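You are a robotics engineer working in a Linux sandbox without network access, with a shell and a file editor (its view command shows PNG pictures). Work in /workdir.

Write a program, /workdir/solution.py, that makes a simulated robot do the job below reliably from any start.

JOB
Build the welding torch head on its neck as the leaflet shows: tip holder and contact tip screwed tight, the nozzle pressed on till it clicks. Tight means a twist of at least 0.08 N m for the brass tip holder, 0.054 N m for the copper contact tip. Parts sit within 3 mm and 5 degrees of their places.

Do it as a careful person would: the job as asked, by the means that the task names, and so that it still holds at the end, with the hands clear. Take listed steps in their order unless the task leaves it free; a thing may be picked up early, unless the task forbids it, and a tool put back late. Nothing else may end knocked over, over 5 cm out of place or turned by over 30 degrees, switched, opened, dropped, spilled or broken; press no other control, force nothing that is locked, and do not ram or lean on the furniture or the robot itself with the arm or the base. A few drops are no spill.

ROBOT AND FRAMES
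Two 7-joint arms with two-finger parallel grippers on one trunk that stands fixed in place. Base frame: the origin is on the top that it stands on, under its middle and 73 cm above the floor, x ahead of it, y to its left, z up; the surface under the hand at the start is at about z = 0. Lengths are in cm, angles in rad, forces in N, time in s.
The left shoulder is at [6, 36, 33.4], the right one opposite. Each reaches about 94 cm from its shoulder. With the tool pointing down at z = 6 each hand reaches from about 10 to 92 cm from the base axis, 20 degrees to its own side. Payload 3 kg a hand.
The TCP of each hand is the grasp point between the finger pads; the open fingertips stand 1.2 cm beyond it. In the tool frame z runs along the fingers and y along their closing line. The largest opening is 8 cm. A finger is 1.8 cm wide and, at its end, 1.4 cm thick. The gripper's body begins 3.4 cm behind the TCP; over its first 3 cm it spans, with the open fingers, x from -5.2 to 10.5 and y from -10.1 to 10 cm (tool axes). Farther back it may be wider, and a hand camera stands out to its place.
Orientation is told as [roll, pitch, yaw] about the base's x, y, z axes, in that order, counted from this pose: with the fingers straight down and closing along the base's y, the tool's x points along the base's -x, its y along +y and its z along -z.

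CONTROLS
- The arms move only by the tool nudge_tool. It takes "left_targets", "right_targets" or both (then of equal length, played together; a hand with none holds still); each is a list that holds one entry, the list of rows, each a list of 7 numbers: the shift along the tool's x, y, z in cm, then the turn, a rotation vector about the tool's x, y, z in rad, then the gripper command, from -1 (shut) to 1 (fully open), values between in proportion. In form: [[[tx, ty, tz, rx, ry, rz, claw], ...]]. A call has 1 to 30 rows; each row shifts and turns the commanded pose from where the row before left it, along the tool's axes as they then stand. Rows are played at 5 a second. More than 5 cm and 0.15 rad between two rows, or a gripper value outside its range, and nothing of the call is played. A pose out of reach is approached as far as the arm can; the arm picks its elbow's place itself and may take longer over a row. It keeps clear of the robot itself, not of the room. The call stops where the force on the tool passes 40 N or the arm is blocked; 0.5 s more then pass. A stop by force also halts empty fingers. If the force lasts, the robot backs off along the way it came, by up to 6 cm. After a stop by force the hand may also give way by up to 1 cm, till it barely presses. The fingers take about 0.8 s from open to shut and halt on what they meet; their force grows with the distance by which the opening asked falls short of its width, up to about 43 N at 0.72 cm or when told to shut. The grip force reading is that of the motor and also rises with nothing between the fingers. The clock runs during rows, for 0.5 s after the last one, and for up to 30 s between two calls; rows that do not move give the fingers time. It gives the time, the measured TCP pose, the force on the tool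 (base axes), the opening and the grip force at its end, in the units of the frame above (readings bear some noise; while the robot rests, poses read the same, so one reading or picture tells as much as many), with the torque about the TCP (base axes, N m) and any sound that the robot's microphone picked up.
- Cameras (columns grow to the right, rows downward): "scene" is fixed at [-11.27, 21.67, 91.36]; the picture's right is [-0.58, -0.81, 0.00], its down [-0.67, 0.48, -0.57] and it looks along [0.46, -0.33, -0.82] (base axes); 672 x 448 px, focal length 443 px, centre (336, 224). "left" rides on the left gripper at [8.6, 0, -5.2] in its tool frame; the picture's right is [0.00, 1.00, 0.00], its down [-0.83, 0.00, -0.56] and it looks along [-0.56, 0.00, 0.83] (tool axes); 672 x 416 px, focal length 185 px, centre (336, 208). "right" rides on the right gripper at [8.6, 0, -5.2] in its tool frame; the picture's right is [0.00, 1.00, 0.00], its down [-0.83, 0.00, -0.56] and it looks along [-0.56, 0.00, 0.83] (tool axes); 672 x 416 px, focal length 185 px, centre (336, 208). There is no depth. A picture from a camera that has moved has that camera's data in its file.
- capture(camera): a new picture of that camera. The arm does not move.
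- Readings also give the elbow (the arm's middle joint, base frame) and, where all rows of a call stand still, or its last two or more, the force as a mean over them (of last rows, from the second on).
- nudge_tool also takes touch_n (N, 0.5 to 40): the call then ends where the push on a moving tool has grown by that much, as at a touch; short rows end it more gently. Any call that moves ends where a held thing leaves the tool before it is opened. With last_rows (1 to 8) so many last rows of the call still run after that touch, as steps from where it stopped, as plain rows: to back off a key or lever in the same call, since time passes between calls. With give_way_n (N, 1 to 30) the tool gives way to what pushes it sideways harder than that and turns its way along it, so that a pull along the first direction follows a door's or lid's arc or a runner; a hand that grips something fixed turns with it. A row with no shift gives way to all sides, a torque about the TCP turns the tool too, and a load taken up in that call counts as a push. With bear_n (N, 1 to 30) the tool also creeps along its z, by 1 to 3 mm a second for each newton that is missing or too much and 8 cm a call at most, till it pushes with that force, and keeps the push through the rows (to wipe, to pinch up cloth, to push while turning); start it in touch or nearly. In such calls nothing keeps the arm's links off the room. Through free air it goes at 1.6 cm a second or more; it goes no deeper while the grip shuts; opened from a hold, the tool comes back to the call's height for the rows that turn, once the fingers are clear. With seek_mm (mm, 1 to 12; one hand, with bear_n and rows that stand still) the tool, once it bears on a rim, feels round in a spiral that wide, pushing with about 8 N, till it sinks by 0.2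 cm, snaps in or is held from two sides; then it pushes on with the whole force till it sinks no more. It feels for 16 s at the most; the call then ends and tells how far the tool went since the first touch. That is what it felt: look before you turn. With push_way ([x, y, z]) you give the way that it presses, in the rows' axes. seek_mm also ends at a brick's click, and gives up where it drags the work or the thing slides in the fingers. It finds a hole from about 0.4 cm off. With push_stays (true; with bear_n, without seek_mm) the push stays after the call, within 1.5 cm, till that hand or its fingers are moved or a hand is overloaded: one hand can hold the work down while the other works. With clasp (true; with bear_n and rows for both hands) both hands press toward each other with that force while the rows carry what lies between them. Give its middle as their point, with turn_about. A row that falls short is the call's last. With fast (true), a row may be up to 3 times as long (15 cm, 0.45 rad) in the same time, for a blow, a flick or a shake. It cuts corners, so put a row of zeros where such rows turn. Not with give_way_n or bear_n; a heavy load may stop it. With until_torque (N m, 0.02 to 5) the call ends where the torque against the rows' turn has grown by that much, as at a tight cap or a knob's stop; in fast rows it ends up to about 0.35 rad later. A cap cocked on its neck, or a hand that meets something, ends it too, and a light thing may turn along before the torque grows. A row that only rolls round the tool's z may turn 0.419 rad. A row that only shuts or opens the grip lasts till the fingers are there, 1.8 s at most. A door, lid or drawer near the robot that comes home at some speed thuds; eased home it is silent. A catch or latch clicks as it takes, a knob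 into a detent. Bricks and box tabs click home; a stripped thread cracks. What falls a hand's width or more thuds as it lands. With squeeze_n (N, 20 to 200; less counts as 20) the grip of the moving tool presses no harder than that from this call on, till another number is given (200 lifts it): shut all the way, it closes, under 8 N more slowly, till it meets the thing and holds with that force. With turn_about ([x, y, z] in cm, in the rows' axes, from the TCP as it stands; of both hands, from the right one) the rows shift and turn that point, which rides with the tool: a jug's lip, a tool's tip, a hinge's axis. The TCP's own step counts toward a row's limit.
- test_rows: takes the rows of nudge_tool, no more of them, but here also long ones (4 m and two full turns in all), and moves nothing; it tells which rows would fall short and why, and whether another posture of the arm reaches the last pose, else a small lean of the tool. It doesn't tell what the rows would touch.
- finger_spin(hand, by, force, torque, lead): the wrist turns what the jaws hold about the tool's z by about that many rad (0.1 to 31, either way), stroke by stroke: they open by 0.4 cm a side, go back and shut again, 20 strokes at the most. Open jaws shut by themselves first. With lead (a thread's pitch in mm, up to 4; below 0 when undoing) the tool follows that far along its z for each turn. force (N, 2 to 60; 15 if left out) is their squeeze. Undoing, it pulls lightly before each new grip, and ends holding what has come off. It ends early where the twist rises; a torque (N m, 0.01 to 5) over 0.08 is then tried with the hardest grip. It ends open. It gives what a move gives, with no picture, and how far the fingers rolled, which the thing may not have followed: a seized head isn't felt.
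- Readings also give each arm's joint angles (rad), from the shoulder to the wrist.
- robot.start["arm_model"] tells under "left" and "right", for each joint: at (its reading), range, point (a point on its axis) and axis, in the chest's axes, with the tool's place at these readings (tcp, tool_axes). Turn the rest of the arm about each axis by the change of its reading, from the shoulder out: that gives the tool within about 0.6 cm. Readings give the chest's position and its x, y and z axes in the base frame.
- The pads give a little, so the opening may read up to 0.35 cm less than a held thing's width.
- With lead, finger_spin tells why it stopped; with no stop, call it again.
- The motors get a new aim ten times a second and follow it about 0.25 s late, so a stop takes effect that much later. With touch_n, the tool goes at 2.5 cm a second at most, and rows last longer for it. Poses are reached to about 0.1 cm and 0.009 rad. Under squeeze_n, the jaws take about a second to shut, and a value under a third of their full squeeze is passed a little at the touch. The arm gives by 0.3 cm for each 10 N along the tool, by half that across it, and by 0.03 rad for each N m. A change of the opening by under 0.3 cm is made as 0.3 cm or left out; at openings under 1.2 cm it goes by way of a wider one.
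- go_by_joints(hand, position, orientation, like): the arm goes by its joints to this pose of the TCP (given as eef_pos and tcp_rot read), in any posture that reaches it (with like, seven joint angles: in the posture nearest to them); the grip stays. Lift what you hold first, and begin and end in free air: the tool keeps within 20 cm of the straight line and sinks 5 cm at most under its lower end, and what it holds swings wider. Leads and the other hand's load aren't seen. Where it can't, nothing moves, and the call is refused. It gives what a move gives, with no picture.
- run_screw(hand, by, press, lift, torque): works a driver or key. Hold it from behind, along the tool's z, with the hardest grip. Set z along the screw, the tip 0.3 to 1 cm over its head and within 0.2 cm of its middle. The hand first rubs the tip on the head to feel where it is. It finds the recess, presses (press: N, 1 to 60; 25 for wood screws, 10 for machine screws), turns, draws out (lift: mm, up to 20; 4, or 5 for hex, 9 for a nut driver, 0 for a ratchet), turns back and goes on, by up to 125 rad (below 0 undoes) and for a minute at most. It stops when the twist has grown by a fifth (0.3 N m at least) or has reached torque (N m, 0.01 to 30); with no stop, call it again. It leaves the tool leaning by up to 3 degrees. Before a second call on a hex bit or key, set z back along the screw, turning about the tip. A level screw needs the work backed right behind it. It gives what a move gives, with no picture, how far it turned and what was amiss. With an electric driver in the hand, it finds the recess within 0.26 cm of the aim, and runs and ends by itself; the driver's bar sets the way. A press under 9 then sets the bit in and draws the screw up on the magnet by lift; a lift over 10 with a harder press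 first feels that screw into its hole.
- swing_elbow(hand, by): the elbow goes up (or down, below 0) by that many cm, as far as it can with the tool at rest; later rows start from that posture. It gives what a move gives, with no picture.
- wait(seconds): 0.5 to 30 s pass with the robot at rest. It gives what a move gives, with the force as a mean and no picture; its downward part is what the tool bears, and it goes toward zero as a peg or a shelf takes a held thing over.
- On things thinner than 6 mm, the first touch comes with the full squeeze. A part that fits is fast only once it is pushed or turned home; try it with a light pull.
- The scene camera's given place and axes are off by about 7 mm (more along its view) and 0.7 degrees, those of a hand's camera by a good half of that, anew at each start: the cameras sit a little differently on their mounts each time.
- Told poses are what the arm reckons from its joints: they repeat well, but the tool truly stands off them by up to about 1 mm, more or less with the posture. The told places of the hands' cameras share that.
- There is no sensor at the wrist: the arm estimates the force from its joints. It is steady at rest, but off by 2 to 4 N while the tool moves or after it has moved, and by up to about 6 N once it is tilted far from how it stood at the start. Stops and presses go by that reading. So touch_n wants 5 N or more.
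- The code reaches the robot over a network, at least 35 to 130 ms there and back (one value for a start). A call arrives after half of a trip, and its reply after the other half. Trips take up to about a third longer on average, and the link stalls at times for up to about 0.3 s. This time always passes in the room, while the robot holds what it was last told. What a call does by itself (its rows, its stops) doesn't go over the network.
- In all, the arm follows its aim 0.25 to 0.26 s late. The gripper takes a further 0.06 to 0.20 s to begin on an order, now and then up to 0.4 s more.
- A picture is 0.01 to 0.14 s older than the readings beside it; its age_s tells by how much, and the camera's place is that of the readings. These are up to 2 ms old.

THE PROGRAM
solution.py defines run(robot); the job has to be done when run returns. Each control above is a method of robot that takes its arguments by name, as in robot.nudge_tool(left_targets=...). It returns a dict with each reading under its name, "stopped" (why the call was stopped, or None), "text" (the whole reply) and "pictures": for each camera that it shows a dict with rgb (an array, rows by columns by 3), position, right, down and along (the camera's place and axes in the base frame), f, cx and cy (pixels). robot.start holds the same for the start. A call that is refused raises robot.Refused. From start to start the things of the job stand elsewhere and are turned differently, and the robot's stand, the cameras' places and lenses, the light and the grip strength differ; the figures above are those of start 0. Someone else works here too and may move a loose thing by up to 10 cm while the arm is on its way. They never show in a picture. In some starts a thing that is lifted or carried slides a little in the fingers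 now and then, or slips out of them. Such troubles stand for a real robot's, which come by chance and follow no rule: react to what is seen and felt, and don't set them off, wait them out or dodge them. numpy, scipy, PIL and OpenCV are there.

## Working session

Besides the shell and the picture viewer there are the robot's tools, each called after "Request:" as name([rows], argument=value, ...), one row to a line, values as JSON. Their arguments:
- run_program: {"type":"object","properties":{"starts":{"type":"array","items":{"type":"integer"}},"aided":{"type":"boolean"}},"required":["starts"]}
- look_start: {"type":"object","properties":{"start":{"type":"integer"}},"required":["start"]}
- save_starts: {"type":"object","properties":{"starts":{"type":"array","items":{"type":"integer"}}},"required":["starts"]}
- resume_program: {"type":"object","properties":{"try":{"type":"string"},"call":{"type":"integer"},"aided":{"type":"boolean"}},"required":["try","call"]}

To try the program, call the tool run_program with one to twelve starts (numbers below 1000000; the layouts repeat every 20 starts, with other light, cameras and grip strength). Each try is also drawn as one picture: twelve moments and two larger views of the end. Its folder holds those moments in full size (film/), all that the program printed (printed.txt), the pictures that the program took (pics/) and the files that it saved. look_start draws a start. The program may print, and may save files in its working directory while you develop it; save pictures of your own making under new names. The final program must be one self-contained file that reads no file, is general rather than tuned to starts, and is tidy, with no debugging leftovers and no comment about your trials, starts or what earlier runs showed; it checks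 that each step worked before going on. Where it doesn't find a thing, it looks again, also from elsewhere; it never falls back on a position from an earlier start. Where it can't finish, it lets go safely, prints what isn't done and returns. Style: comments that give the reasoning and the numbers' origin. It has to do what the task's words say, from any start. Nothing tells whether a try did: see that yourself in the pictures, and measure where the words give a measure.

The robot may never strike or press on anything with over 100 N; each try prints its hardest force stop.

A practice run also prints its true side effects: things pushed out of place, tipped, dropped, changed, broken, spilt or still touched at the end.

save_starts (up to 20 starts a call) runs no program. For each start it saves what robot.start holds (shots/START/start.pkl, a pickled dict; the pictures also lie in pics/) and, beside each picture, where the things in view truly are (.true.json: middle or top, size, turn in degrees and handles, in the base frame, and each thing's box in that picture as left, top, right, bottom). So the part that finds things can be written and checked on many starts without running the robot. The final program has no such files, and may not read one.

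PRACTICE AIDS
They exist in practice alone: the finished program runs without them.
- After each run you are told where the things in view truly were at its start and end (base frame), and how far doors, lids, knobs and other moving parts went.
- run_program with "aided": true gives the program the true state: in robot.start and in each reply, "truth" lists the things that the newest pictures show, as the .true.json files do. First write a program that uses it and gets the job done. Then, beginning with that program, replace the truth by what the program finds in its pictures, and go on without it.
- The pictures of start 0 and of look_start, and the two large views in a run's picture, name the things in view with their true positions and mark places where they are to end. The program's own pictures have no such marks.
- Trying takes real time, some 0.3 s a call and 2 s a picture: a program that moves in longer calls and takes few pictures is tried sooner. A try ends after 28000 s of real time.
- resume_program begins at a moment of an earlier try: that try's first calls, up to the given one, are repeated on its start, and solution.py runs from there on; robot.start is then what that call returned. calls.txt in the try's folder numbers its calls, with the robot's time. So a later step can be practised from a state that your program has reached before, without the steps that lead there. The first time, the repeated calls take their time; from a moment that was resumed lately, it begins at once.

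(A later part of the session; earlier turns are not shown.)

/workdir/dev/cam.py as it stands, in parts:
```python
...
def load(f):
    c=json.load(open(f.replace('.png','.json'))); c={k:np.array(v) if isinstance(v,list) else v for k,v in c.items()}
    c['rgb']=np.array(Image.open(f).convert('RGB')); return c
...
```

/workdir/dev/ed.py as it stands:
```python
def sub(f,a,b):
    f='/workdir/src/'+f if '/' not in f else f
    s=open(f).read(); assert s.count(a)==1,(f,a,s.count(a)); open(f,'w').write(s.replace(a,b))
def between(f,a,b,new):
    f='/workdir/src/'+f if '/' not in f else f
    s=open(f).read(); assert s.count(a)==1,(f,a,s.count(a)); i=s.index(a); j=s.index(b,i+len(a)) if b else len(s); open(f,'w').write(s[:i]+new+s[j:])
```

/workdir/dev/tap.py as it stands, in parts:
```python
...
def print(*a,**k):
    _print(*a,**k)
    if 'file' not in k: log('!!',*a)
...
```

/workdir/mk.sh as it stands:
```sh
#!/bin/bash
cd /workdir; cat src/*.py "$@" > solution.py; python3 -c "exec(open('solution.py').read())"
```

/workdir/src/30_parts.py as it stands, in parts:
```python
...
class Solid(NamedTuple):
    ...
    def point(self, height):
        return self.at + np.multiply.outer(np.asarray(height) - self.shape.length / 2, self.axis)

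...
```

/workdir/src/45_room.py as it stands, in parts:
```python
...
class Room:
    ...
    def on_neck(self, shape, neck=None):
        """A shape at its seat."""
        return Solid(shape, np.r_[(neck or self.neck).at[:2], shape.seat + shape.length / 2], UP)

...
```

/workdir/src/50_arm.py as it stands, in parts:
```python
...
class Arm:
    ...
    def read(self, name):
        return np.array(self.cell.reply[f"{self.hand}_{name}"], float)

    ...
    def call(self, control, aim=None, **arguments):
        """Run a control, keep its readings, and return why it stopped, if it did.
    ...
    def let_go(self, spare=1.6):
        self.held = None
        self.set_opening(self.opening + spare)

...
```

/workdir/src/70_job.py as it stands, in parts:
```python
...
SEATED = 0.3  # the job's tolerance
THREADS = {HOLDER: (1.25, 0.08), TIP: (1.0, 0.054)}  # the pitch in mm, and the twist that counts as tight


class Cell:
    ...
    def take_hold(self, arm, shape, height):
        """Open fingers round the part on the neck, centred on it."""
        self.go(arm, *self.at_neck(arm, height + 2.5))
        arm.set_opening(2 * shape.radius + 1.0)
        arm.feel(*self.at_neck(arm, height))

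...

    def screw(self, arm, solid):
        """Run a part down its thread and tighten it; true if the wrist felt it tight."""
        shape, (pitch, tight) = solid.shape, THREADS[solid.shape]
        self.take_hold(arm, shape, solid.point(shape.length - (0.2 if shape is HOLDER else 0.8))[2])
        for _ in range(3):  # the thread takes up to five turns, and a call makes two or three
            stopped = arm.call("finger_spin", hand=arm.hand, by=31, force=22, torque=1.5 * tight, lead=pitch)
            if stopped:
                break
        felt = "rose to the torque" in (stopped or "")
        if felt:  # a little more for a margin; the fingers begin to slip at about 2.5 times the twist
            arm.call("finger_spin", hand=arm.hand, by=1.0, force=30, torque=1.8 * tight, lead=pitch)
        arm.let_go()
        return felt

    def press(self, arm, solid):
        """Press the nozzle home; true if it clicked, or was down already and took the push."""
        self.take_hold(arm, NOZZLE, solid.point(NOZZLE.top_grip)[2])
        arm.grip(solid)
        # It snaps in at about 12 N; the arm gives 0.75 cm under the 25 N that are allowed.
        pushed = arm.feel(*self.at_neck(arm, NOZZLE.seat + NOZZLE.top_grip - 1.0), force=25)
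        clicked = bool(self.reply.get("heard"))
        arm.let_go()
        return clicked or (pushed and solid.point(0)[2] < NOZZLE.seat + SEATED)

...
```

Request:
resume_program(try="049_start207", call=200, aided=true)

```text
start 207: the program ran to its end; ended at 972 s after 101 calls; force stops 0; side effects: none; picture: runs/058_start207/film.png
truly, at the start (base frame, cm): insulator ring middle [26.9, -8.0, 0.6], turned -40.0 degrees; gas diffuser middle [25.9, -13.6, 1.1], turned -10.0 degrees; brass tip holder middle [24.9, 5.7, 0.7], turned -171.0 degrees; copper contact tip middle [40.1, -9.3, 0.5], turned 135.0 degrees; gas nozzle middle [32.9, 10.6, 1.2], turned 45.0 degrees; torch head leaflet middle [57.5, -8.5, 13.3], turned -91.0 degrees; striped capacitor middle [37.0, -36.5, 3.5], turned -90.0 degrees; board relay middle [37.5, -42.9, 2.1], turned 0.0 degrees; striped capacitor middle [30.0, -36.5, 3.5], turned 0.0 degrees; power board leaflet middle [57.4, -60.0, 13.3], turned -90.0 degrees; board relay middle [30.5, -42.9, 2.1], turned 0.0 degrees; pink parts pad middle [30.0, -39.5, 0.6], turned -90.0 degrees; striped capacitor middle [23.0, -36.5, 3.5], turned 180.0 degrees
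truly, at the end (base frame, cm): insulator ring middle [32.0, -8.0, 7.6], turned 96.0 degrees; gas diffuser middle [25.9, -13.6, 1.1], turned -10.0 degrees; brass tip holder middle [32.0, -8.0, 9.5], turned -114.0 degrees; copper contact tip middle [40.1, -9.3, 0.5], turned 135.0 degrees; gas nozzle middle [32.9, 10.6, 1.2], turned 45.0 degrees; contact tip rack middle [21.0, -14.5, 0.6], turned -90.0 degrees; torch head leaflet middle [57.5, -8.5, 13.3], turned -91.0 degrees; striped capacitor middle [30.0, -36.5, 3.5], turned 0.0 degrees; striped capacitor middle [37.0, -36.5, 3.5], turned -90.0 degrees; power board leaflet middle [57.4, -60.0, 13.3], turned -90.0 degrees; striped capacitor middle [23.0, -36.5, 3.5], turned 180.0 degrees; pink parts pad middle [30.0, -39.5, 0.6], turned -90.0 degrees; board relay middle [30.5, -42.9, 2.1], turned 0.0 degrees; board relay middle [37.5, -42.9, 2.1], turned 0.0 degrees; ring choke middle [23.0, -42.9, 2.6], turned 0.0 degrees
(10.0, -28, 'ring', 113, [32.0, -8.0, 7.6], 0)
plain -> (9.5, -157, 'ring', 76, [32.0, -8.0, 7.6], 0)
None 0 FNone undone (9.6, 119, 'ring', 113) -> (9.5, -26, 'ring', 113, [32.0, -8.0, 7.6], 0)
[0, 0, 0] 0 F[-1.6, 1.3, -0.2] undone (9.6, -110, 'ring', 113) -> (9.5, -47, 'ring', 113, [32.0, -8.0, 7.6], 0)
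[0.15, 0, 0] 0 F[-7.3, 0.5, 1.8] undone (9.6, -121, 'ring', 113) -> (9.5, -150, 'ring', 82, [32.0, -8.0, 7.6], 0)
[-0.15, 0, 0] 0 F[0.8, -1.4, -1.1] undone (9.5, -108, 'ring', 111) -> (9.5, -108, 'ring', 111, [32.0, -8.0, 7.6], 0)
[0, 0.15, 0] 0 F[-4.0, -2.4, 0.4] undone (9.6, 163, 'ring', 110) -> (9.5, -153, 'ring', 79, [32.0, -8.0, 7.6], 0)
[0, -0.15, 0] 0 F[-2.4, 3.1, 1.4] undone (9.5, -108, 'ring', 113) -> (9.5, -108, 'ring', 113, [32.0, -8.0, 7.6], 0)
[0, 0, 0] 0.3 F[-1.6, 1.1, 0.5] undone (9.5, -42, 'ring', 96) -> (9.5, -42, 'ring', 96, [32.0, -8.0, 7.6], 0)
[0, 0, 0] 0 F[-1.9, 1.7, 1.9] undone (9.6, -154, 'ring', 96) -> (9.5, -114, 'ring', 96, [32.0, -8.0, 7.6], 0)
```

```bash
cd /workdir && cat > dev/rep.py <<'E'
def run(robot):
    import numpy as np
    from scipy.spatial.transform import Rotation as Ro
    hand=min(('left','right'),key=lambda h:robot.start[h+'_eef_pos'][2])
    S={'r':robot.start}
    def st():
        r=robot.capture(camera=hand)
        d={t['name'].split()[-1]:t for t in r['truth'] if t['name'] in('brass tip holder','insulator ring')}
        return d['holder']['centre'][2],int(d['holder']['yaw']),int(d['ring']['yaw']) if 'ring' in d else 0
    def R(): return Ro.from_euler('xyz',S['r'][hand+'_tcp_rot']).as_matrix()@np.diag([-1.,1,-1])
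    def P(): return np.array(S['r'][hand+'_eef_pos'])
    def go(d,claw,roll=0,n=2,**k):
        v=np.array(d,float)@R()/n
        S['r']=robot.nudge_tool(**{hand+'_targets':[[[*map(float,v),0,0,roll/n,claw]]*n+[[0]*6+[claw]]*2]},**k)
    def spin(by,**k):
        S['r']=r=robot.finger_spin(hand=hand,by=by,**k); return r
    home=P().copy(); y0=st()[1]
    spin(20,force=22,lead=1.25)
    for lead,force in EXPS:
        go([0,0,0],-0.42); go([home[0]-P()[0],home[1]-P()[1],home[2]-0.45-P()[2]],-0.42)
        a=st()
        r=spin(12,force=force,torque=0.1,lead=lead); b=st()
        u=spin(-4,force=60,lead=-1.25,torque=0.3); c=st()
        print('lead',lead,'force',force,'from',(y0-a[1])%360-360,'stop',(y0-b[1]+20)%360-20,'ringdrag',a[2]-b[2],'rolled',r['fingers rolled'],r['strokes'],'| undo',u['fingers rolled'],(c[1]-b[1])%360,(u['stopped'] or '')[:30],flush=True)
EXPS=[(1.25,22)]*6+[(3.0,22)]*4+[(0.0,22)]*4+[(1.25,50)]*4
E
cp dev/rep.py solution.py
```

```text
(no output)
```

Request:
resume_program(try="049_start207", call=200, aided=true)

```text
start 207: the program ran to its end; ended at 1177 s after 128 calls; force stops 0; side effects: none; picture: runs/059_start207/film.png
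truly, at the start (base frame, cm): insulator ring middle [26.9, -8.0, 0.6], turned -40.0 degrees; gas diffuser middle [25.9, -13.6, 1.1], turned -10.0 degrees; brass tip holder middle [24.9, 5.7, 0.7], turned -171.0 degrees; copper contact tip middle [40.1, -9.3, 0.5], turned 135.0 degrees; gas nozzle middle [32.9, 10.6, 1.2], turned 45.0 degrees; torch head leaflet middle [57.5, -8.5, 13.3], turned -91.0 degrees; striped capacitor middle [37.0, -36.5, 3.5], turned -90.0 degrees; board relay middle [37.5, -42.9, 2.1], turned 0.0 degrees; striped capacitor middle [30.0, -36.5, 3.5], turned 0.0 degrees; power board leaflet middle [57.4, -60.0, 13.3], turned -90.0 degrees; board relay middle [30.5, -42.9, 2.1], turned 0.0 degrees; pink parts pad middle [30.0, -39.5, 0.6], turned -90.0 degrees; striped capacitor middle [23.0, -36.5, 3.5], turned 180.0 degrees
truly, at the end (base frame, cm): insulator ring middle [32.0, -8.0, 7.6], turned 114.0 degrees; gas diffuser middle [25.9, -13.6, 1.1], turned -10.0 degrees; brass tip holder middle [32.0, -8.0, 9.6], turned -169.0 degrees; copper contact tip middle [40.1, -9.3, 0.5], turned 135.0 degrees; gas nozzle middle [32.9, 10.6, 1.2], turned 45.0 degrees; contact tip rack middle [21.0, -14.5, 0.6], turned -90.0 degrees; torch head leaflet middle [57.5, -8.5, 13.3], turned -91.0 degrees; striped capacitor middle [30.0, -36.5, 3.5], turned 0.0 degrees; striped capacitor middle [37.0, -36.5, 3.5], turned -90.0 degrees; power board leaflet middle [57.4, -60.0, 13.3], turned -90.0 degrees; striped capacitor middle [23.0, -36.5, 3.5], turned 180.0 degrees; pink parts pad middle [30.0, -39.5, 0.6], turned -90.0 degrees; board relay middle [30.5, -42.9, 2.1], turned 0.0 degrees; board relay middle [37.5, -42.9, 2.1], turned 0.0 degrees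; ring choke middle [23.0, -42.9, 2.6], turned 0.0 degrees
lead 1.25 force 22 from -293 stop 126 ringdrag 34 rolled 6.964 5 | undo -3.997 217 
lead 1.25 force 22 from -91 stop 0 ringdrag 0 rolled 1.553 3 | undo -3.997 211 
lead 1.25 force 22 from -211 stop 0 ringdrag 0 rolled 3.892 3 | undo -3.997 229 
lead 1.25 force 22 from -229 stop 0 ringdrag 0 rolled 3.91 3 | undo -3.997 230 
lead 1.25 force 22 from -230 stop -2 ringdrag 0 rolled 4.398 3 | undo -3.997 228 
lead 1.25 force 22 from -230 stop 0 ringdrag 0 rolled 4.189 4 | undo -3.997 229 
lead 3.0 force 22 from -229 stop -1 ringdrag 0 rolled 3.665 3 | undo -3.997 228 
lead 3.0 force 22 from -229 stop 0 ringdrag 0 rolled 3.944 3 | undo -3.997 211 
lead 3.0 force 22 from -211 stop -1 ringdrag 0 rolled 4.032 3 | undo -3.997 228 
lead 3.0 force 22 from -229 stop 0 ringdrag 0 rolled 4.241 4 | undo -3.997 228 
lead 0.0 force 22 from -228 stop -1 ringdrag 0 rolled 3.595 3 | undo -3.997 227 
lead 0.0 force 22 from -228 stop -1 ringdrag 0 rolled 3.962 3 | undo -3.997 229 
lead 0.0 force 22 from -230 stop -3 ringdrag 0 rolled 4.154 3 | undo -3.997 221 
lead 0.0 force 22 from -224 stop 0 ringdrag 0 rolled 3.56 4 | undo -3.997 223 
lead 1.25 force 50 from -223 stop -6 ringdrag 0 rolled 3.822 4 | undo -3.997 230 
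lead 1.25 force 50 from -236 stop 0 ringdrag 0 rolled 3.595 3 | undo -3.997 216 
lead 1.25 force 50 from -216 stop -6 ringdrag 0 rolled 3.613 3 | undo -3.997 229 
lead 1.25 force 50 from -235 stop 0 ringdrag 0 rolled 4.171 3 | undo -3.997 219
```

Request:
resume_program(try="053_start207", call=156, aided=true)

```text
start 207: the program ran to its end; ended at 1311 s after 128 calls; force stops 0; side effects: none; picture: runs/060_start207/film.png
truly, at the start (base frame, cm): insulator ring middle [26.9, -8.0, 0.6], turned -40.0 degrees; gas diffuser middle [25.9, -13.6, 1.1], turned -10.0 degrees; brass tip holder middle [24.9, 5.7, 0.7], turned -171.0 degrees; copper contact tip middle [40.1, -9.3, 0.5], turned 135.0 degrees; gas nozzle middle [32.9, 10.6, 1.2], turned 45.0 degrees; torch head leaflet middle [57.5, -8.5, 13.3], turned -91.0 degrees; striped capacitor middle [37.0, -36.5, 3.5], turned -90.0 degrees; board relay middle [37.5, -42.9, 2.1], turned 0.0 degrees; striped capacitor middle [30.0, -36.5, 3.5], turned 0.0 degrees; power board leaflet middle [57.4, -60.0, 13.3], turned -90.0 degrees; board relay middle [30.5, -42.9, 2.1], turned 0.0 degrees; pink parts pad middle [30.0, -39.5, 0.6], turned -90.0 degrees; striped capacitor middle [23.0, -36.5, 3.5], turned 180.0 degrees
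truly, at the end (base frame, cm): insulator ring middle [26.9, -8.0, 0.6], turned -40.0 degrees; gas diffuser middle [25.9, -13.6, 1.1], turned -10.0 degrees; brass tip holder middle [32.0, -8.0, 9.6], turned -152.0 degrees; copper contact tip middle [40.1, -9.3, 0.5], turned 135.0 degrees; gas nozzle middle [32.9, 10.6, 1.2], turned 45.0 degrees; contact tip rack middle [21.0, -14.5, 0.6], turned -90.0 degrees; torch head leaflet middle [57.5, -8.5, 13.3], turned -91.0 degrees; striped capacitor middle [30.0, -36.5, 3.5], turned 0.0 degrees; striped capacitor middle [37.0, -36.5, 3.5], turned -90.0 degrees; power board leaflet middle [57.4, -60.0, 13.3], turned -90.0 degrees; striped capacitor middle [23.0, -36.5, 3.5], turned 180.0 degrees; pink parts pad middle [30.0, -39.5, 0.6], turned -90.0 degrees; board relay middle [30.5, -42.9, 2.1], turned 0.0 degrees; board relay middle [37.5, -42.9, 2.1], turned 0.0 degrees; ring choke middle [23.0, -42.9, 2.6], turned 0.0 degrees
lead 1.25 force 22 from -294 stop -6 ringdrag -40 rolled 5.079 4 | undo -3.997 226 
lead 1.25 force 22 from -232 stop -4 ringdrag 0 rolled 6.475 6 | undo -3.997 216 
lead 1.25 force 22 from -220 stop -2 ringdrag 0 rolled 3.386 4 | undo -3.997 228 
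lead 1.25 force 22 from -230 stop -2 ringdrag 0 rolled 3.578 4 | undo -3.997 229 
lead 1.25 force 22 from -231 stop -2 ringdrag 0 rolled 3.56 4 | undo -3.997 228 
lead 1.25 force 22 from -230 stop -2 ringdrag 0 rolled 3.56 4 | undo -3.997 228 
lead 3.0 force 22 from -230 stop -1 ringdrag 0 rolled 3.578 4 | undo -3.997 229 
lead 3.0 force 22 from -230 stop -2 ringdrag 0 rolled 3.56 4 | undo -3.997 228 
lead 3.0 force 22 from -230 stop -3 ringdrag 0 rolled 3.56 4 | undo -3.997 227 
lead 3.0 force 22 from -230 stop -5 ringdrag 0 rolled 3.56 4 | undo -3.997 229 
lead 0.0 force 22 from -234 stop -4 ringdrag 0 rolled 3.735 4 | undo -3.997 228 
lead 0.0 force 22 from -232 stop -5 ringdrag 0 rolled 3.56 4 | undo -3.997 229 
lead 0.0 force 22 from -234 stop -4 ringdrag 0 rolled 3.735 4 | undo -3.997 229 
lead 0.0 force 22 from -233 stop -4 ringdrag 0 rolled 3.735 4 | undo -3.997 229 
lead 1.25 force 50 from -233 stop -6 ringdrag 0 rolled 3.56 4 | undo -3.997 230 
lead 1.25 force 50 from -236 stop -9 ringdrag 0 rolled 3.735 4 | undo -3.997 229 
lead 1.25 force 50 from -238 stop -5 ringdrag 0 rolled 3.735 4 | undo -3.997 229 
lead 1.25 force 50 from -234 stop -8 ringdrag 0 rolled 3.735 4 | undo -3.997 228
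```

```bash
cd /workdir; for s in 200 201 202 203 204 205 206 208 209 210 211; do echo -n "$s:"; grep -m1 finger_spin runs/049_start$s/calls.txt | awk '{printf "%d ", $1-1}'; done; sed -i 's/^EXPS=.*/EXPS=[(1.25,22)]*5/' dev/rep.py; cp dev/rep.py solution.py
```

```text
200:199 201:301 202:246 203:202 204:253 205:203 206:218 208:291 209:258 210:196 211:356 
```

Request:
resume_program(try="049_start205", call=203, aided=true)

```text
start 205: the program ran to its end; ended at 675 s after 37 calls; force stops 0; side effects: none; picture: runs/061_start205/film.png
truly, at the start (base frame, cm): insulator ring middle [18.1, 2.1, 0.6], turned 102.0 degrees; gas diffuser middle [31.3, 34.5, 1.1], turned -42.0 degrees; brass tip holder middle [24.6, 20.3, 0.7], turned -61.0 degrees; copper contact tip middle [29.6, 16.7, 0.5], turned 170.0 degrees; gas nozzle middle [18.6, 10.3, 1.2], turned 1.0 degrees; torch head leaflet middle [53.4, 20.9, 13.3], turned -92.0 degrees; striped capacitor middle [42.0, -16.5, 3.5], turned -90.0 degrees; striped capacitor middle [35.0, -16.5, 3.5], turned 0.0 degrees
truly, at the end (base frame, cm): insulator ring middle [37.0, 12.0, 7.6], turned 85.0 degrees; gas diffuser middle [31.3, 34.5, 1.1], turned -42.0 degrees; brass tip holder middle [37.0, 12.0, 9.6], turned -157.0 degrees; copper contact tip middle [29.6, 16.7, 0.5], turned 170.0 degrees; gas nozzle middle [18.6, 10.3, 1.2], turned 1.0 degrees; contact tip rack middle [26.0, 5.5, 0.6], turned -90.0 degrees; torch head leaflet middle [53.4, 20.9, 13.3], turned -92.0 degrees; striped capacitor middle [35.0, -16.5, 3.5], turned 0.0 degrees; striped capacitor middle [42.0, -16.5, 3.5], turned -90.0 degrees; striped capacitor middle [28.0, -16.5, 3.5], turned -180.0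 degrees; pink parts pad middle [35.0, -19.5, 0.6], turned -90.0 degrees; board relay middle [35.5, -22.9, 2.1], turned 0.0 degrees; board relay middle [42.5, -22.9, 2.1], turned 0.0 degrees; ring choke middle [28.0, -22.9, 2.6], turned 0.0 degrees; power board leaflet middle [62.4, -40.0, 13.3], turned -90.0 degrees; grey parts pad middle [35.0, -60.5, 1.1], turned -90.0 degrees
lead 1.25 force 22 from -340 stop 25 ringdrag 0 rolled 6.475 5 | undo -3.997 230 
lead 1.25 force 22 from -205 stop -3 ringdrag 0 rolled 3.683 4 | undo -3.997 229 
lead 1.25 force 22 from -232 stop 28 ringdrag 0 rolled 4.608 4 | undo -3.997 224 
lead 1.25 force 22 from -196 stop 27 ringdrag 0 rolled 4.171 4 | undo -3.997 230 
lead 1.25 force 22 from -203 stop -4 ringdrag 0 rolled 3.578 4 | undo -3.997 228
```

Request:
resume_program(try="049_start210", call=196, aided=true)

```text
start 210: the program ran to its end; ended at 666 s after 37 calls; force stops 0; side effects: none; picture: runs/062_start210/film.png
truly, at the start (base frame, cm): insulator ring middle [34.7, 23.9, 0.6], turned 117.0 degrees; gas diffuser middle [25.8, -3.8, 1.1], turned -11.0 degrees; brass tip holder middle [24.4, 22.4, 0.7], turned -123.0 degrees; copper contact tip middle [40.7, 1.9, 0.5], turned -86.0 degrees; gas nozzle middle [13.8, 19.3, 1.2], turned 30.0 degrees; torch head leaflet middle [57.8, 14.4, 13.3], turned -99.0 degrees; striped capacitor middle [42.0, -16.5, 3.5], turned -90.0 degrees; board relay middle [42.5, -22.9, 2.1], turned 0.0 degrees; power board leaflet middle [62.4, -40.0, 13.3], turned -90.0 degrees; striped capacitor middle [35.0, -16.5, 3.5], turned 0.0 degrees
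truly, at the end (base frame, cm): insulator ring middle [37.0, 12.0, 7.6], turned -125.0 degrees; gas diffuser middle [25.8, -3.8, 1.1], turned -11.0 degrees; brass tip holder middle [37.0, 12.0, 9.6], turned -153.0 degrees; copper contact tip middle [40.7, 1.9, 0.5], turned -86.0 degrees; gas nozzle middle [13.8, 19.3, 1.2], turned 30.0 degrees; contact tip rack middle [26.0, 5.5, 0.6], turned -90.0 degrees; torch head leaflet middle [57.8, 14.4, 13.3], turned -99.0 degrees; striped capacitor middle [35.0, -16.5, 3.5], turned 0.0 degrees; striped capacitor middle [42.0, -16.5, 3.5], turned -90.0 degrees; striped capacitor middle [28.0, -16.5, 3.5], turned 180.0 degrees; pink parts pad middle [35.0, -19.5, 0.6], turned -90.0 degrees; board relay middle [35.5, -22.9, 2.1], turned 0.0 degrees; board relay middle [42.5, -22.9, 2.1], turned 0.0 degrees; ring choke middle [28.0, -22.9, 2.6], turned 0.0 degrees; power board leaflet middle [62.4, -40.0, 13.3], turned -90.0 degrees; grey parts pad middle [35.0, -60.5, 1.1], turned -90.0 degrees
lead 1.25 force 22 from -340 stop 91 ringdrag 0 rolled 7.243 5 | undo -3.997 229 
lead 1.25 force 22 from -138 stop 18 ringdrag 0 rolled 4.608 6 | undo -3.997 226 
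lead 1.25 force 22 from -208 stop 18 ringdrag 0 rolled 3.997 4 | undo -3.997 228 
lead 1.25 force 22 from -210 stop 18 ringdrag 0 rolled 4.014 4 | undo -3.997 229 
lead 1.25 force 22 from -211 stop -6 ringdrag 0 rolled 3.456 3 | undo -3.997 229
```

Request:
resume_program(try="049_start200", call=199, aided=true)

```text
start 200: the program ran to its end; ended at 719 s after 37 calls; force stops 0; side effects: none; picture: runs/063_start200/film.png
truly, at the start (base frame, cm): insulator ring middle [27.8, 2.9, 0.6], turned -118.0 degrees; gas diffuser middle [12.9, -3.3, 1.1], turned -131.0 degrees; brass tip holder middle [34.9, -13.9, 0.7], turned 74.0 degrees; copper contact tip middle [39.4, -22.5, 0.5], turned 16.0 degrees; gas nozzle middle [28.4, -23.5, 1.2], turned 87.0 degrees; torch head leaflet middle [55.4, -0.9, 13.3], turned -89.0 degrees; power board leaflet middle [62.4, -60.0, 13.3], turned -90.0 degrees; board relay middle [42.5, -42.9, 2.1], turned 0.0 degrees; striped capacitor middle [42.0, -36.5, 3.5], turned -90.0 degrees; board relay middle [35.5, -42.9, 2.1], turned 0.0 degrees; striped capacitor middle [35.0, -36.5, 3.5], turned 0.0 degrees; pink parts pad middle [35.0, -39.5, 0.6], turned -90.0 degrees; ring choke middle [28.0, -42.9, 2.6], turned 0.0 degrees; striped capacitor middle [28.0, -36.5, 3.5], turned 180.0 degrees
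truly, at the end (base frame, cm): insulator ring middle [37.0, -8.0, 7.6], turned -146.0 degrees; gas diffuser middle [12.9, -3.3, 1.1], turned -131.0 degrees; brass tip holder middle [37.0, -8.0, 9.6], turned -111.0 degrees; gas nozzle middle [28.4, -23.5, 1.2], turned 87.0 degrees; contact tip rack middle [26.0, -14.5, 0.6], turned -90.0 degrees; torch head leaflet middle [55.4, -0.9, 13.3], turned -89.0 degrees; striped capacitor middle [42.0, -36.5, 3.5], turned -90.0 degrees; pink parts pad middle [35.0, -39.5, 0.6], turned -90.0 degrees; board relay middle [42.5, -42.9, 2.1], turned 0.0 degrees
lead 1.25 force 22 from -89 stop 99 ringdrag 1 rolled 9.826 6 | undo -3.997 197 
lead 1.25 force 22 from -98 stop -11 ringdrag 0 rolled 1.518 4 | undo -3.997 230 
lead 1.25 force 22 from -241 stop -2 ringdrag 0 rolled 3.735 3 | undo -3.997 216 
lead 1.25 force 22 from -218 stop -8 ringdrag 0 rolled 3.63 4 | undo -3.997 229 
lead 1.25 force 22 from -237 stop 1 ringdrag 0 rolled 7.208 10 | undo -3.997 221
```

Request:
resume_program(try="049_start206", call=218, aided=true)

```text
start 206: the program ran to its end; ended at 659 s after 37 calls; force stops 0; side effects: none; picture: runs/064_start206/film.png
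truly, at the start (base frame, cm): gas diffuser middle [27.9, -10.0, 1.1], turned 56.0 degrees; brass tip holder middle [24.9, 7.8, 0.7], turned -111.0 degrees; gas nozzle middle [14.2, 7.3, 1.2], turned -34.0 degrees; torch head leaflet middle [52.9, 5.3, 13.3], turned -86.0 degrees; striped capacitor middle [37.0, -31.5, 3.5], turned -90.0 degrees; board relay middle [37.5, -37.9, 2.1], turned 0.0 degrees; power board leaflet middle [57.4, -55.0, 13.3], turned -90.0 degrees; striped capacitor middle [30.0, -31.5, 3.5], turned 0.0 degrees; board relay middle [30.5, -37.9, 2.1], turned 0.0 degrees; pink parts pad middle [30.0, -34.5, 0.6], turned -90.0 degrees
truly, at the end (base frame, cm): insulator ring middle [32.0, -3.0, 7.6], turned -144.0 degrees; gas diffuser middle [27.9, -10.0, 1.1], turned 56.0 degrees; brass tip holder middle [32.0, -3.0, 9.6], turned -161.0 degrees; copper contact tip middle [24.3, 2.1, 0.5], turned -138.0 degrees; gas nozzle middle [14.2, 7.3, 1.2], turned -34.0 degrees; contact tip rack middle [21.0, -9.5, 0.6], turned -90.0 degrees; torch head leaflet middle [52.9, 5.3, 13.3], turned -86.0 degrees; striped capacitor middle [30.0, -31.5, 3.5], turned 0.0 degrees; striped capacitor middle [37.0, -31.5, 3.5], turned -90.0 degrees; power board leaflet middle [57.4, -55.0, 13.3], turned -90.0 degrees; striped capacitor middle [23.0, -31.5, 3.5], turned -180.0 degrees; pink parts pad middle [30.0, -34.5, 0.6], turned -90.0 degrees; board relay middle [30.5, -37.9, 2.1], turned 0.0 degrees; board relay middle [37.5, -37.9, 2.1], turned 0.0 degrees; ring choke middle [23.0, -37.9, 2.6], turned 0.0 degrees
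lead 1.25 force 22 from -294 stop 129 ringdrag 34 rolled 6.981 5 | undo -3.997 219 
lead 1.25 force 22 from -90 stop 0 ringdrag 0 rolled 1.745 3 | undo -3.997 229 
lead 1.25 force 22 from -229 stop 0 ringdrag 0 rolled 3.595 3 | undo -3.997 229 
lead 1.25 force 22 from -229 stop 0 ringdrag 0 rolled 4.154 3 | undo -3.997 230 
lead 1.25 force 22 from -230 stop 1 ringdrag 0 rolled 4.363 3 | undo -3.997 229
```

```bash
cd /workdir && rm -rf src_bak049 && cp -r src src_bak049 && python3 - <<'E'
exec(open('/workdir/dev/ed.py').read())
s=open('src/70_job.py').read()
a=s.index('    def screw(self, arm, solid):'); b=s.index('    def press(self, arm, solid):')
new='''    def spin(self, arm, shape, by, force, torque):
        return arm.call("finger_spin", hand=arm.hand, by=by, force=force, torque=torque,
                        lead=THREADS[shape][0] * (1 if by > 0 else -1))

    def run_down(self, arm, solid):
        """Turn a part down its thread; returns how far the fingers rolled till it felt tight, or None."""
        shape, rolled = solid.shape, 0.0
        self.take_hold(arm, shape, solid.point(shape.length - (0.2 if shape is HOLDER else 0.8))[2])
        for _ in range(3):  # the thread takes up to five turns, and a call makes two or three
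            stopped = self.spin(arm, shape, 31, 22, 1.5 * THREADS[shape][1])
            rolled += self.reply["fingers rolled"]
            if stopped:
                return rolled if "rose to the torque" in stopped else None
        return None

    def screw(self, arm, solid):
        """Screw a part home and tighten it; true if the wrist felt it tight."""
        shape, rolled = solid.shape, self.run_down(arm, solid)
        # The holder may bind on the edge of a ring that lies off centre, which feels just like its
        # seat. So it is backed off and run down again, till it goes no farther than the time before.
        for _ in range(3 if shape is HOLDER else 0):
            if rolled is None or rolled < BACK_OFF + 0.1:
                break
            self.spin(arm, shape, -BACK_OFF, 60, 0.3)
            rolled = self.run_down(arm, self.room.on_neck(shape, arm.neck))
        if rolled is not None:  # a little more for a margin; the fingers slip at about twice the twist
            self.spin(arm, shape, 1.0, 30, 1.8 * THREADS[shape][1])
        arm.let_go()
        return rolled is not None

'''
s=s[:a]+new+s[b:]
s=s.replace("the twist that counts as tight\n","the twist that counts as tight\nBACK_OFF = 4.0  # rad: 0.8 mm on the holder's thread, which frees the ring\n")
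open('src/70_job.py','w').write(s)
E
cat > dev/chk2.py <<'E'
import pickle,glob,sys
for g in sorted(glob.glob('/workdir/runs/%s*/rec.pkl'%sys.argv[1])):
    start,rec=pickle.load(open(g,'rb'))
    seq=[];sp=0;sps=[]
    for i,(n,k,r) in enumerate(rec):
        if isinstance(r,tuple): continue
        if n=='finger_spin':
            sp=1 if abs(k['lead'])==1.25 else 2; sps.append('%.2f%s'%(r['fingers rolled'],'T' if 'rose to the torque' in (r['stopped'] or '') else '!' if r['stopped'] else ''))
        if n=='capture':
            seq.append((sp,{t['name'].split()[-1]:t for t in r.get('truth',[]) if t['name'] in('brass tip holder','insulator ring','copper contact tip')}))
    def at(s,w,last):
        x=[d[w]['yaw'] for p,d in seq if p==s and w in d]
        return (x[-1] if last else x[0]) if x else float('nan')
    h0,h1,h2=at(0,'holder',1),at(1,'holder',0),at(2,'holder',0)
    w=lambda a:(a+20)%360-20
    print(g.split('/')[-2],'holder %4.0f %4.0f ring %4.0f tip %3.0f |'%(w(h0-h1),w(h0-h2),w(at(0,'ring',1)-at(1,'ring',0)),w(at(1,'tip',1)-at(2,'tip',0)-h1+h2)),*sps)
E
./mk.sh dev/tap.py; grep -n "BACK_OFF" solution.py
```

```text
1348:BACK_OFF = 4.0  # rad: 0.8 mm on the holder's thread, which frees the ring
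1688:            if rolled is None or rolled < BACK_OFF + 0.1:
1690:            self.spin(arm, shape, -BACK_OFF, 60, 0.3)
```

Request:
run_program(starts=[212,213,214,215,216,217,218,219,220,221,224,229], aided=true)

```text
start 212: the program ran to its end; ended at 1368 s after 565 calls; force stops 0; side effects: none; picture: runs/065_start212/film.png
truly, at the start (base frame, cm): insulator ring middle [37.2, 12.8, 0.6], turned 124.0 degrees; gas diffuser middle [32.3, -10.4, 1.1], turned -24.0 degrees; brass tip holder middle [23.7, 6.5, 0.7], turned 41.0 degrees; copper contact tip middle [35.4, -3.2, 1.2], turned 108.0 degrees; gas nozzle middle [20.9, 0.0, 1.2], turned 118.0 degrees; striped capacitor middle [37.0, -31.5, 3.5], turned -90.0 degrees; torch head leaflet middle [52.9, 2.2, 13.3], turned -96.0 degrees; board relay middle [37.5, -37.9, 2.1], turned 0.0 degrees; striped capacitor middle [30.0, -31.5, 3.5], turned 0.0 degrees; power board leaflet middle [57.4, -55.0, 13.3], turned -90.0 degrees; board relay middle [30.5, -37.9, 2.1], turned 0.0 degrees; pink parts pad middle [30.0, -34.5, 0.6], turned -90.0 degrees; striped capacitor middle [23.0, -31.5, 3.5], turned 180.0 degrees
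truly, at the end (base frame, cm): insulator ring middle [32.0, -3.0, 7.6], turned 152.0 degrees; gas diffuser middle [32.0, -3.0, 9.3], turned -172.0 degrees; brass tip holder middle [32.0, -3.0, 9.5], turned -23.0 degrees; copper contact tip middle [32.0, -3.0, 11.7], turned -16.0 degrees; gas nozzle middle [32.0, -3.0, 9.5], turned -61.0 degrees; power board leaflet middle [57.4, -55.0, 13.3], turned -90.0 degrees
The torch head is built.

start 213: the program ran to its end; ended at 1206 s after 573 calls; force stops 0; side effects: none; picture: runs/065_start213/film.png
truly, at the start (base frame, cm): insulator ring middle [29.7, 11.8, 0.6], turned 169.0 degrees; gas diffuser middle [20.7, 12.1, 1.1], turned -102.0 degrees; brass tip holder middle [24.9, 4.1, 0.7], turned -175.0 degrees; copper contact tip middle [18.8, -13.0, 0.5], turned 82.0 degrees; gas nozzle middle [34.5, -4.6, 1.2], turned -118.0 degrees; torch head leaflet middle [54.4, 15.5, 13.3], turned -98.0 degrees; power board leaflet middle [57.4, -50.0, 13.3], turned -90.0 degrees; striped capacitor middle [37.0, -26.5, 3.5], turned -90.0 degrees; striped capacitor middle [30.0, -26.5, 3.5], turned 0.0 degrees
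truly, at the end (base frame, cm): copper contact tip middle [32.0, 2.0, 11.7], turned 25.0 degrees; gas nozzle middle [32.0, 2.0, 9.5], turned -1.0 degrees; power board leaflet middle [57.4, -50.0, 13.3], turned -90.0 degrees
Attempt 1: the gas nozzle slipped out of the fingers.
The torch head is built.

start 214: the program ran to its end; ended at 2040 s after 1101 calls; force stops 0; side effects: none; picture: runs/065_start214/film.png
truly, at the start (base frame, cm): insulator ring middle [19.0, -8.4, 0.6], turned 4.0 degrees; gas diffuser middle [31.3, -1.7, 1.1], turned -77.0 degrees; brass tip holder middle [43.1, 11.7, 0.7], turned 159.0 degrees; copper contact tip middle [29.1, -14.4, 0.5], turned -144.0 degrees; gas nozzle middle [23.4, 6.1, 1.2], turned -34.0 degrees; torch head leaflet middle [59.1, 5.5, 13.3], turned -89.0 degrees; striped capacitor middle [42.0, -26.5, 3.5], turned -90.0 degrees; board relay middle [42.5, -32.9, 2.1], turned 0.0 degrees; power board leaflet middle [62.4, -50.0, 13.3], turned -90.0 degrees; striped capacitor middle [35.0, -26.5, 3.5], turned 0.0 degrees; board relay middle [35.5, -32.9, 2.1], turned 0.0 degrees; pink parts pad middle [35.0, -29.5, 0.6], turned -90.0 degrees; striped capacitor middle [28.0, -26.5, 3.5], turned -180.0 degrees; ring choke middle [28.0, -32.9, 2.6], turned 0.0 degrees
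truly, at the end (base frame, cm): copper contact tip middle [37.0, 2.0, 11.7], turned 23.0 degrees; gas nozzle middle [37.1, 2.0, 9.5], turned -157.0 degrees; power board leaflet middle [62.4, -50.0, 13.3], turned -90.0 degrees; grey parts pad middle [35.0, -70.5, 1.1], turned -90.0 degrees
Attempt 1: the tip holder slipped out of the fingers.
Attempt 2: the tip holder is not where it was seen.
Attempt 3: the tip holder slipped out of the fingers.
Attempt 4: the tip holder slipped out of the fingers.
Attempt 1: the gas nozzle slipped out of the fingers.
Attempt 2: the gas nozzle slipped out of the fingers.
The torch head is built.

start 215: the program ran to its end; ended at 1273 s after 627 calls; force stops 0; side effects: none; picture: runs/065_start215/film.png
truly, at the start (base frame, cm): insulator ring middle [23.2, 10.5, 0.6], turned -83.0 degrees; gas diffuser middle [41.9, 8.8, 1.1], turned 106.0 degrees; brass tip holder middle [25.4, -8.3, 0.7], turned 74.0 degrees; copper contact tip middle [20.4, -9.1, 0.5], turned -127.0 degrees; gas nozzle middle [45.2, -13.7, 1.2], turned -62.0 degrees; striped capacitor middle [42.0, -36.5, 3.5], turned -90.0 degrees; torch head leaflet middle [61.5, -3.9, 13.3], turned -89.0 degrees; board relay middle [42.5, -42.9, 2.1], turned 0.0 degrees; striped capacitor middle [35.0, -36.5, 3.5], turned 0.0 degrees; power board leaflet middle [62.4, -60.0, 13.3], turned -90.0 degrees; board relay middle [35.5, -42.9, 2.1], turned 0.0 degrees; pink parts pad middle [35.0, -39.5, 0.6], turned -90.0 degrees; striped capacitor middle [28.0, -36.5, 3.5], turned -180.0 degrees; ring choke middle [28.0, -42.9, 2.6], turned 0.0 degrees
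truly, at the end (base frame, cm): insulator ring middle [37.0, -8.0, 7.6], turned -54.0 degrees; gas diffuser middle [37.0, -8.0, 9.3], turned 136.0 degrees; brass tip holder middle [37.0, -8.0, 9.5], turned 22.0 degrees; copper contact tip middle [37.0, -8.0, 11.7], turned 37.0 degrees; gas nozzle middle [37.1, -8.0, 9.5], turned -61.0 degrees; power board leaflet middle [62.4, -60.0, 13.3], turned -90.0 degrees; board relay middle [42.5, -42.9, 2.1], turned 0.0 degrees; striped capacitor middle [42.0, -36.5, 3.5], turned -90.0 degrees; board relay middle [35.5, -42.9, 2.1], turned 0.0 degrees
Attempt 1: the tip holder slipped out of the fingers.
The torch head is built.

start 216: the program ran to its end; ended at 1326 s after 661 calls; force stops 0; side effects: none; picture: runs/065_start216/film.png
truly, at the start (base frame, cm): insulator ring middle [33.3, 12.8, 0.6], turned -171.0 degrees; gas diffuser middle [43.2, -7.1, 1.1], turned 24.0 degrees; brass tip holder middle [43.5, -13.4, 0.7], turned 93.0 degrees; copper contact tip middle [28.8, 5.9, 0.5], turned -26.0 degrees; gas nozzle middle [21.7, 2.9, 1.2], turned -86.0 degrees; striped capacitor middle [42.0, -26.5, 3.5], turned -90.0 degrees; board relay middle [42.5, -32.9, 2.1], turned 0.0 degrees; torch head leaflet middle [58.2, 3.8, 13.3], turned -91.0 degrees; striped capacitor middle [35.0, -26.5, 3.5], turned 0.0 degrees; power board leaflet middle [62.4, -50.0, 13.3], turned -90.0 degrees; board relay middle [35.5, -32.9, 2.1], turned 0.0 degrees; pink parts pad middle [35.0, -29.5, 0.6], turned -90.0 degrees; striped capacitor middle [28.0, -26.5, 3.5], turned 180.0 degrees
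truly, at the end (base frame, cm): copper contact tip middle [37.0, 2.0, 11.7], turned -20.0 degrees; gas nozzle middle [37.1, 2.0, 9.5], turned -119.0 degrees; power board leaflet middle [62.4, -50.0, 13.3], turned -90.0 degrees; grey parts pad middle [35.0, -70.5, 1.1], turned -90.0 degrees
The torch head is built.

start 217: the program ran to its end; ended at 1111 s after 503 calls; force stops 0; side effects: none; picture: runs/065_start217/film.png
truly, at the start (base frame, cm): insulator ring middle [22.0, 6.4, 0.6], turned 18.0 degrees; gas diffuser middle [43.9, -1.4, 1.1], turned 178.0 degrees; brass tip holder middle [27.8, 24.8, 0.7], turned 175.0 degrees; copper contact tip middle [27.5, 8.9, 0.5], turned 120.0 degrees; gas nozzle middle [16.0, -8.3, 1.2], turned 75.0 degrees; torch head leaflet middle [61.1, 3.4, 13.3], turned -87.0 degrees; striped capacitor middle [42.0, -21.5, 3.5], turned -90.0 degrees; board relay middle [42.5, -27.9, 2.1], turned 0.0 degrees; striped capacitor middle [35.0, -21.5, 3.5], turned 0.0 degrees; power board leaflet middle [62.4, -45.0, 13.3], turned -90.0 degrees; board relay middle [35.5, -27.9, 2.1], turned 0.0 degrees; pink parts pad middle [35.0, -24.5, 0.6], turned -90.0 degrees
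truly, at the end (base frame, cm): copper contact tip middle [37.0, 7.0, 11.7], turned -25.0 degrees; gas nozzle middle [37.0, 7.0, 9.5], turned -61.0 degrees; power board leaflet middle [62.4, -45.0, 13.3], turned -90.0 degrees; grey parts pad middle [35.0, -65.5, 1.1], turned -90.0 degrees
The torch head is built.

start 218: the program ran to its end; ended at 1306 s after 637 calls; force stops 0; side effects: none; picture: runs/065_start218/film.png
truly, at the start (base frame, cm): insulator ring middle [38.5, 13.7, 0.6], turned -2.0 degrees; gas diffuser middle [39.4, 20.6, 1.1], turned 148.0 degrees; brass tip holder middle [34.9, -4.4, 0.7], turned -113.0 degrees; copper contact tip middle [26.9, 7.1, 0.5], turned 22.0 degrees; gas nozzle middle [18.0, 7.7, 1.2], turned 167.0 degrees; torch head leaflet middle [58.2, -3.6, 13.3], turned -91.0 degrees; striped capacitor middle [42.0, -26.5, 3.5], turned -90.0 degrees; striped capacitor middle [35.0, -26.5, 3.5], turned 0.0 degrees; board relay middle [42.5, -32.9, 2.1], turned 0.0 degrees; striped capacitor middle [28.0, -26.5, 3.5], turned -180.0 degrees; pink parts pad middle [35.0, -29.5, 0.6], turned -90.0 degrees; board relay middle [35.5, -32.9, 2.1], turned 0.0 degrees; contact tip rack middle [26.0, -4.5, 0.6], turned -90.0 degrees; ring choke middle [28.0, -32.9, 2.6], turned 0.0 degrees
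truly, at the end (base frame, cm): copper contact tip middle [37.0, 2.0, 11.7], turned -21.0 degrees; gas nozzle middle [37.0, 2.0, 9.5], turned -118.0 degrees; power board leaflet middle [62.4, -50.0, 13.3], turned -90.0 degrees; grey parts pad middle [35.0, -70.5, 1.1], turned -90.0 degrees
Attempt 1: the tip holder slipped out of the fingers.
Attempt 2: the tip holder slipped out of the fingers.
The torch head is built.

start 219: the program ran to its end; ended at 1704 s after 824 calls; force stops 0; side effects: none; picture: runs/065_start219/film.png
truly, at the start (base frame, cm): insulator ring middle [21.7, 35.7, 0.6], turned 90.0 degrees; gas diffuser middle [30.9, 13.8, 1.1], turned 46.0 degrees; brass tip holder middle [31.6, 6.8, 0.7], turned -180.0 degrees; copper contact tip middle [38.8, -3.2, 0.5], turned 119.0 degrees; gas nozzle middle [12.9, 5.8, 1.2], turned 30.0 degrees; torch head leaflet middle [58.7, 17.1, 13.3], turned -95.0 degrees; striped capacitor middle [42.0, -16.5, 3.5], turned -90.0 degrees; board relay middle [42.5, -22.9, 2.1], turned 0.0 degrees; striped capacitor middle [35.0, -16.5, 3.5], turned 0.0 degrees; power board leaflet middle [62.4, -40.0, 13.3], turned -90.0 degrees; pink parts pad middle [35.0, -19.5, 0.6], turned -90.0 degrees; board relay middle [35.5, -22.9, 2.1], turned 0.0 degrees
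truly, at the end (base frame, cm): gas nozzle middle [37.1, 12.0, 9.5], turned -59.0 degrees; power board leaflet middle [62.4, -40.0, 13.3], turned -90.0 degrees; grey parts pad middle [35.0, -60.5, 1.1], turned -90.0 degrees; fan housing middle [36.0, -80.5, 2.1], turned -90.0 degrees
Attempt 1: the tip holder is not where it was seen.
Attempt 2: the tip holder slipped out of the fingers.
Attempt 1: the gas nozzle slipped out of the fingers.
Attempt 2: the gas nozzle slipped out of the fingers.
Attempt 3: the gas nozzle slipped out of the fingers.
The torch head is built.

start 220: the program ran to its end; ended at 1373 s after 739 calls; force stops 0; side effects: none; picture: runs/065_start220/film.png
truly, at the start (base frame, cm): insulator ring middle [27.8, 2.9, 0.6], turned -118.0 degrees; gas diffuser middle [12.9, -3.3, 1.1], turned -131.0 degrees; brass tip holder middle [34.9, -13.9, 0.7], turned 74.0 degrees; copper contact tip middle [39.4, -22.5, 0.5], turned 16.0 degrees; gas nozzle middle [28.4, -23.5, 1.2], turned 87.0 degrees; torch head leaflet middle [55.4, -0.9, 13.3], turned -89.0 degrees; board relay middle [42.5, -42.9, 2.1], turned 0.0 degrees; power board leaflet middle [62.4, -60.0, 13.3], turned -90.0 degrees; striped capacitor middle [42.0, -36.5, 3.5], turned -90.0 degrees; board relay middle [35.5, -42.9, 2.1], turned 0.0 degrees; striped capacitor middle [35.0, -36.5, 3.5], turned 0.0 degrees; pink parts pad middle [35.0, -39.5, 0.6], turned -90.0 degrees; ring choke middle [28.0, -42.9, 2.6], turned 0.0 degrees; striped capacitor middle [28.0, -36.5, 3.5], turned -180.0 degrees
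truly, at the end (base frame, cm): insulator ring middle [37.0, -8.0, 7.6], turned -146.0 degrees; gas diffuser middle [12.9, -3.3, 1.1], turned -131.0 degrees; brass tip holder middle [35.0, -7.4, 2.0], turned -164.0 degrees; copper contact tip middle [39.4, -22.5, 0.5], turned 16.0 degrees; gas nozzle middle [28.4, -23.5, 1.2], turned 87.0 degrees; power board leaflet middle [62.4, -60.0, 13.3], turned -90.0 degrees; board relay middle [42.5, -42.9, 2.1], turned 0.0 degrees; striped capacitor middle [42.0, -36.5, 3.5], turned -90.0 degrees; board relay middle [35.5, -42.9, 2.1], turned 0.0 degrees
Attempt 1: the tip holder is not where it was seen.
Attempt 2: the tip holder slipped out of the fingers.
Attempt 3: the tip holder does not show.
Attempt 4: the tip holder is not where it was seen.
Attempt 5: no hand can get at the tip holder.
Attempt 6: no hand can get at the tip holder.
Attempt 7: no hand can get at the tip holder.
Attempt 8: no hand can get at the tip holder.
Attempt 9: no hand can get at the tip holder.
Attempt 10: no hand can get at the tip holder.
Attempt 11: no hand can get at the tip holder.
Attempt 12: no hand can get at the tip holder.
Attempt 13: no hand can get at the tip holder.
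Attempt 14: no hand can get at the tip holder.
Attempt 15: no hand can get at the tip holder.
Not fitted: tip holder, gas diffuser, contact tip, gas nozzle.

start 221: the program ran to its end; ended at 1145 s after 543 calls; force stops 0; side effects: none; picture: runs/065_start221/film.png
truly, at the start (base frame, cm): insulator ring middle [15.1, 6.8, 0.6], turned -6.0 degrees; gas diffuser middle [25.4, 4.5, 1.1], turned -72.0 degrees; brass tip holder middle [37.4, -1.3, 0.7], turned 62.0 degrees; copper contact tip middle [16.5, 19.8, 0.5], turned 110.0 degrees; gas nozzle middle [32.3, -17.7, 1.2], turned -12.0 degrees; torch head leaflet middle [54.0, -2.3, 13.3], turned -90.0 degrees; striped capacitor middle [37.0, -31.5, 3.5], turned -90.0 degrees; board relay middle [37.5, -37.9, 2.1], turned 0.0 degrees; striped capacitor middle [30.0, -31.5, 3.5], turned 0.0 degrees; board relay middle [30.5, -37.9, 2.1], turned 0.0 degrees; pink parts pad middle [30.0, -34.5, 0.6], turned -90.0 degrees; striped capacitor middle [23.0, -31.5, 3.5], turned 180.0 degrees; power board leaflet middle [57.4, -55.0, 13.3], turned -90.0 degrees
truly, at the end (base frame, cm): insulator ring middle [32.0, -3.0, 7.6], turned -44.0 degrees; gas diffuser middle [32.0, -3.0, 9.3], turned -44.0 degrees; brass tip holder middle [32.0, -3.0, 9.5], turned -2.0 degrees; copper contact tip middle [32.0, -3.0, 11.7], turned -21.0 degrees; gas nozzle middle [32.0, -3.0, 9.5], turned -61.0 degrees; power board leaflet middle [57.4, -55.0, 13.3], turned -90.0 degrees
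Attempt 1: the tip holder is not where it was seen.
The torch head is built.

start 224: the program ran to its end; ended at 1231 s after 586 calls; force stops 0; side effects: none; picture: runs/065_start224/film.png
truly, at the start (base frame, cm): insulator ring middle [11.8, 14.5, 0.6], turned -139.0 degrees; gas diffuser middle [23.8, 23.0, 1.1], turned -76.0 degrees; brass tip holder middle [20.2, -21.3, 0.7], turned -152.0 degrees; copper contact tip middle [40.9, 5.7, 0.5], turned 39.0 degrees; gas nozzle middle [34.7, 15.1, 1.2], turned -48.0 degrees; torch head leaflet middle [56.0, 1.5, 13.3], turned -90.0 degrees; striped capacitor middle [37.0, -31.5, 3.5], turned -90.0 degrees
truly, at the end (base frame, cm): copper contact tip middle [32.0, -3.0, 11.7], turned -41.0 degrees; gas nozzle middle [32.1, -3.0, 9.6], turned -119.0 degrees; power board leaflet middle [57.4, -55.0, 13.3], turned -90.0 degrees
Attempt 1: the gas diffuser is not where it was seen.
The torch head is built.

start 229: the program ran to its end; ended at 1438 s after 737 calls; force stops 0; side effects: none; picture: runs/065_start229/film.png
truly, at the start (base frame, cm): insulator ring middle [37.8, -5.6, 0.6], turned -157.0 degrees; gas diffuser middle [30.3, -15.3, 1.1], turned 36.0 degrees; brass tip holder middle [35.6, -15.8, 0.7], turned 11.0 degrees; copper contact tip middle [27.7, -11.1, 0.9], turned 177.0 degrees; gas nozzle middle [22.6, 0.0, 1.2], turned -77.0 degrees; torch head leaflet middle [54.3, -5.9, 13.3], turned -93.0 degrees; striped capacitor middle [37.0, -36.5, 3.5], turned -90.0 degrees; board relay middle [37.5, -42.9, 2.1], turned 0.0 degrees; striped capacitor middle [30.0, -36.5, 3.5], turned 0.0 degrees; power board leaflet middle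 [57.4, -60.0, 13.3], turned -90.0 degrees; board relay middle [30.5, -42.9, 2.1], turned 0.0 degrees; pink parts pad middle [30.0, -39.5, 0.6], turned -90.0 degrees; striped capacitor middle [23.0, -36.5, 3.5], turned -180.0 degrees; ring choke middle [23.0, -42.9, 2.6], turned 0.0 degrees
truly, at the end (base frame, cm): insulator ring middle [32.0, -8.0, 7.6], turned 174.0 degrees; gas diffuser middle [32.0, -8.0, 9.3], turned 171.0 degrees; brass tip holder middle [32.0, -8.0, 9.5], turned -76.0 degrees; copper contact tip middle [32.0, -8.0, 11.7], turned -33.0 degrees; gas nozzle middle [32.0, -8.0, 9.5], turned -61.0 degrees; power board leaflet middle [57.4, -60.0, 13.3], turned -90.0 degrees; board relay middle [37.5, -42.9, 2.1], turned 0.0 degrees
Attempt 1: the tip holder slipped out of the fingers.
Attempt 1: the gas diffuser catches on a rim.
Attempt 1: the contact tip slipped out of the fingers.
The torch head is built.
```

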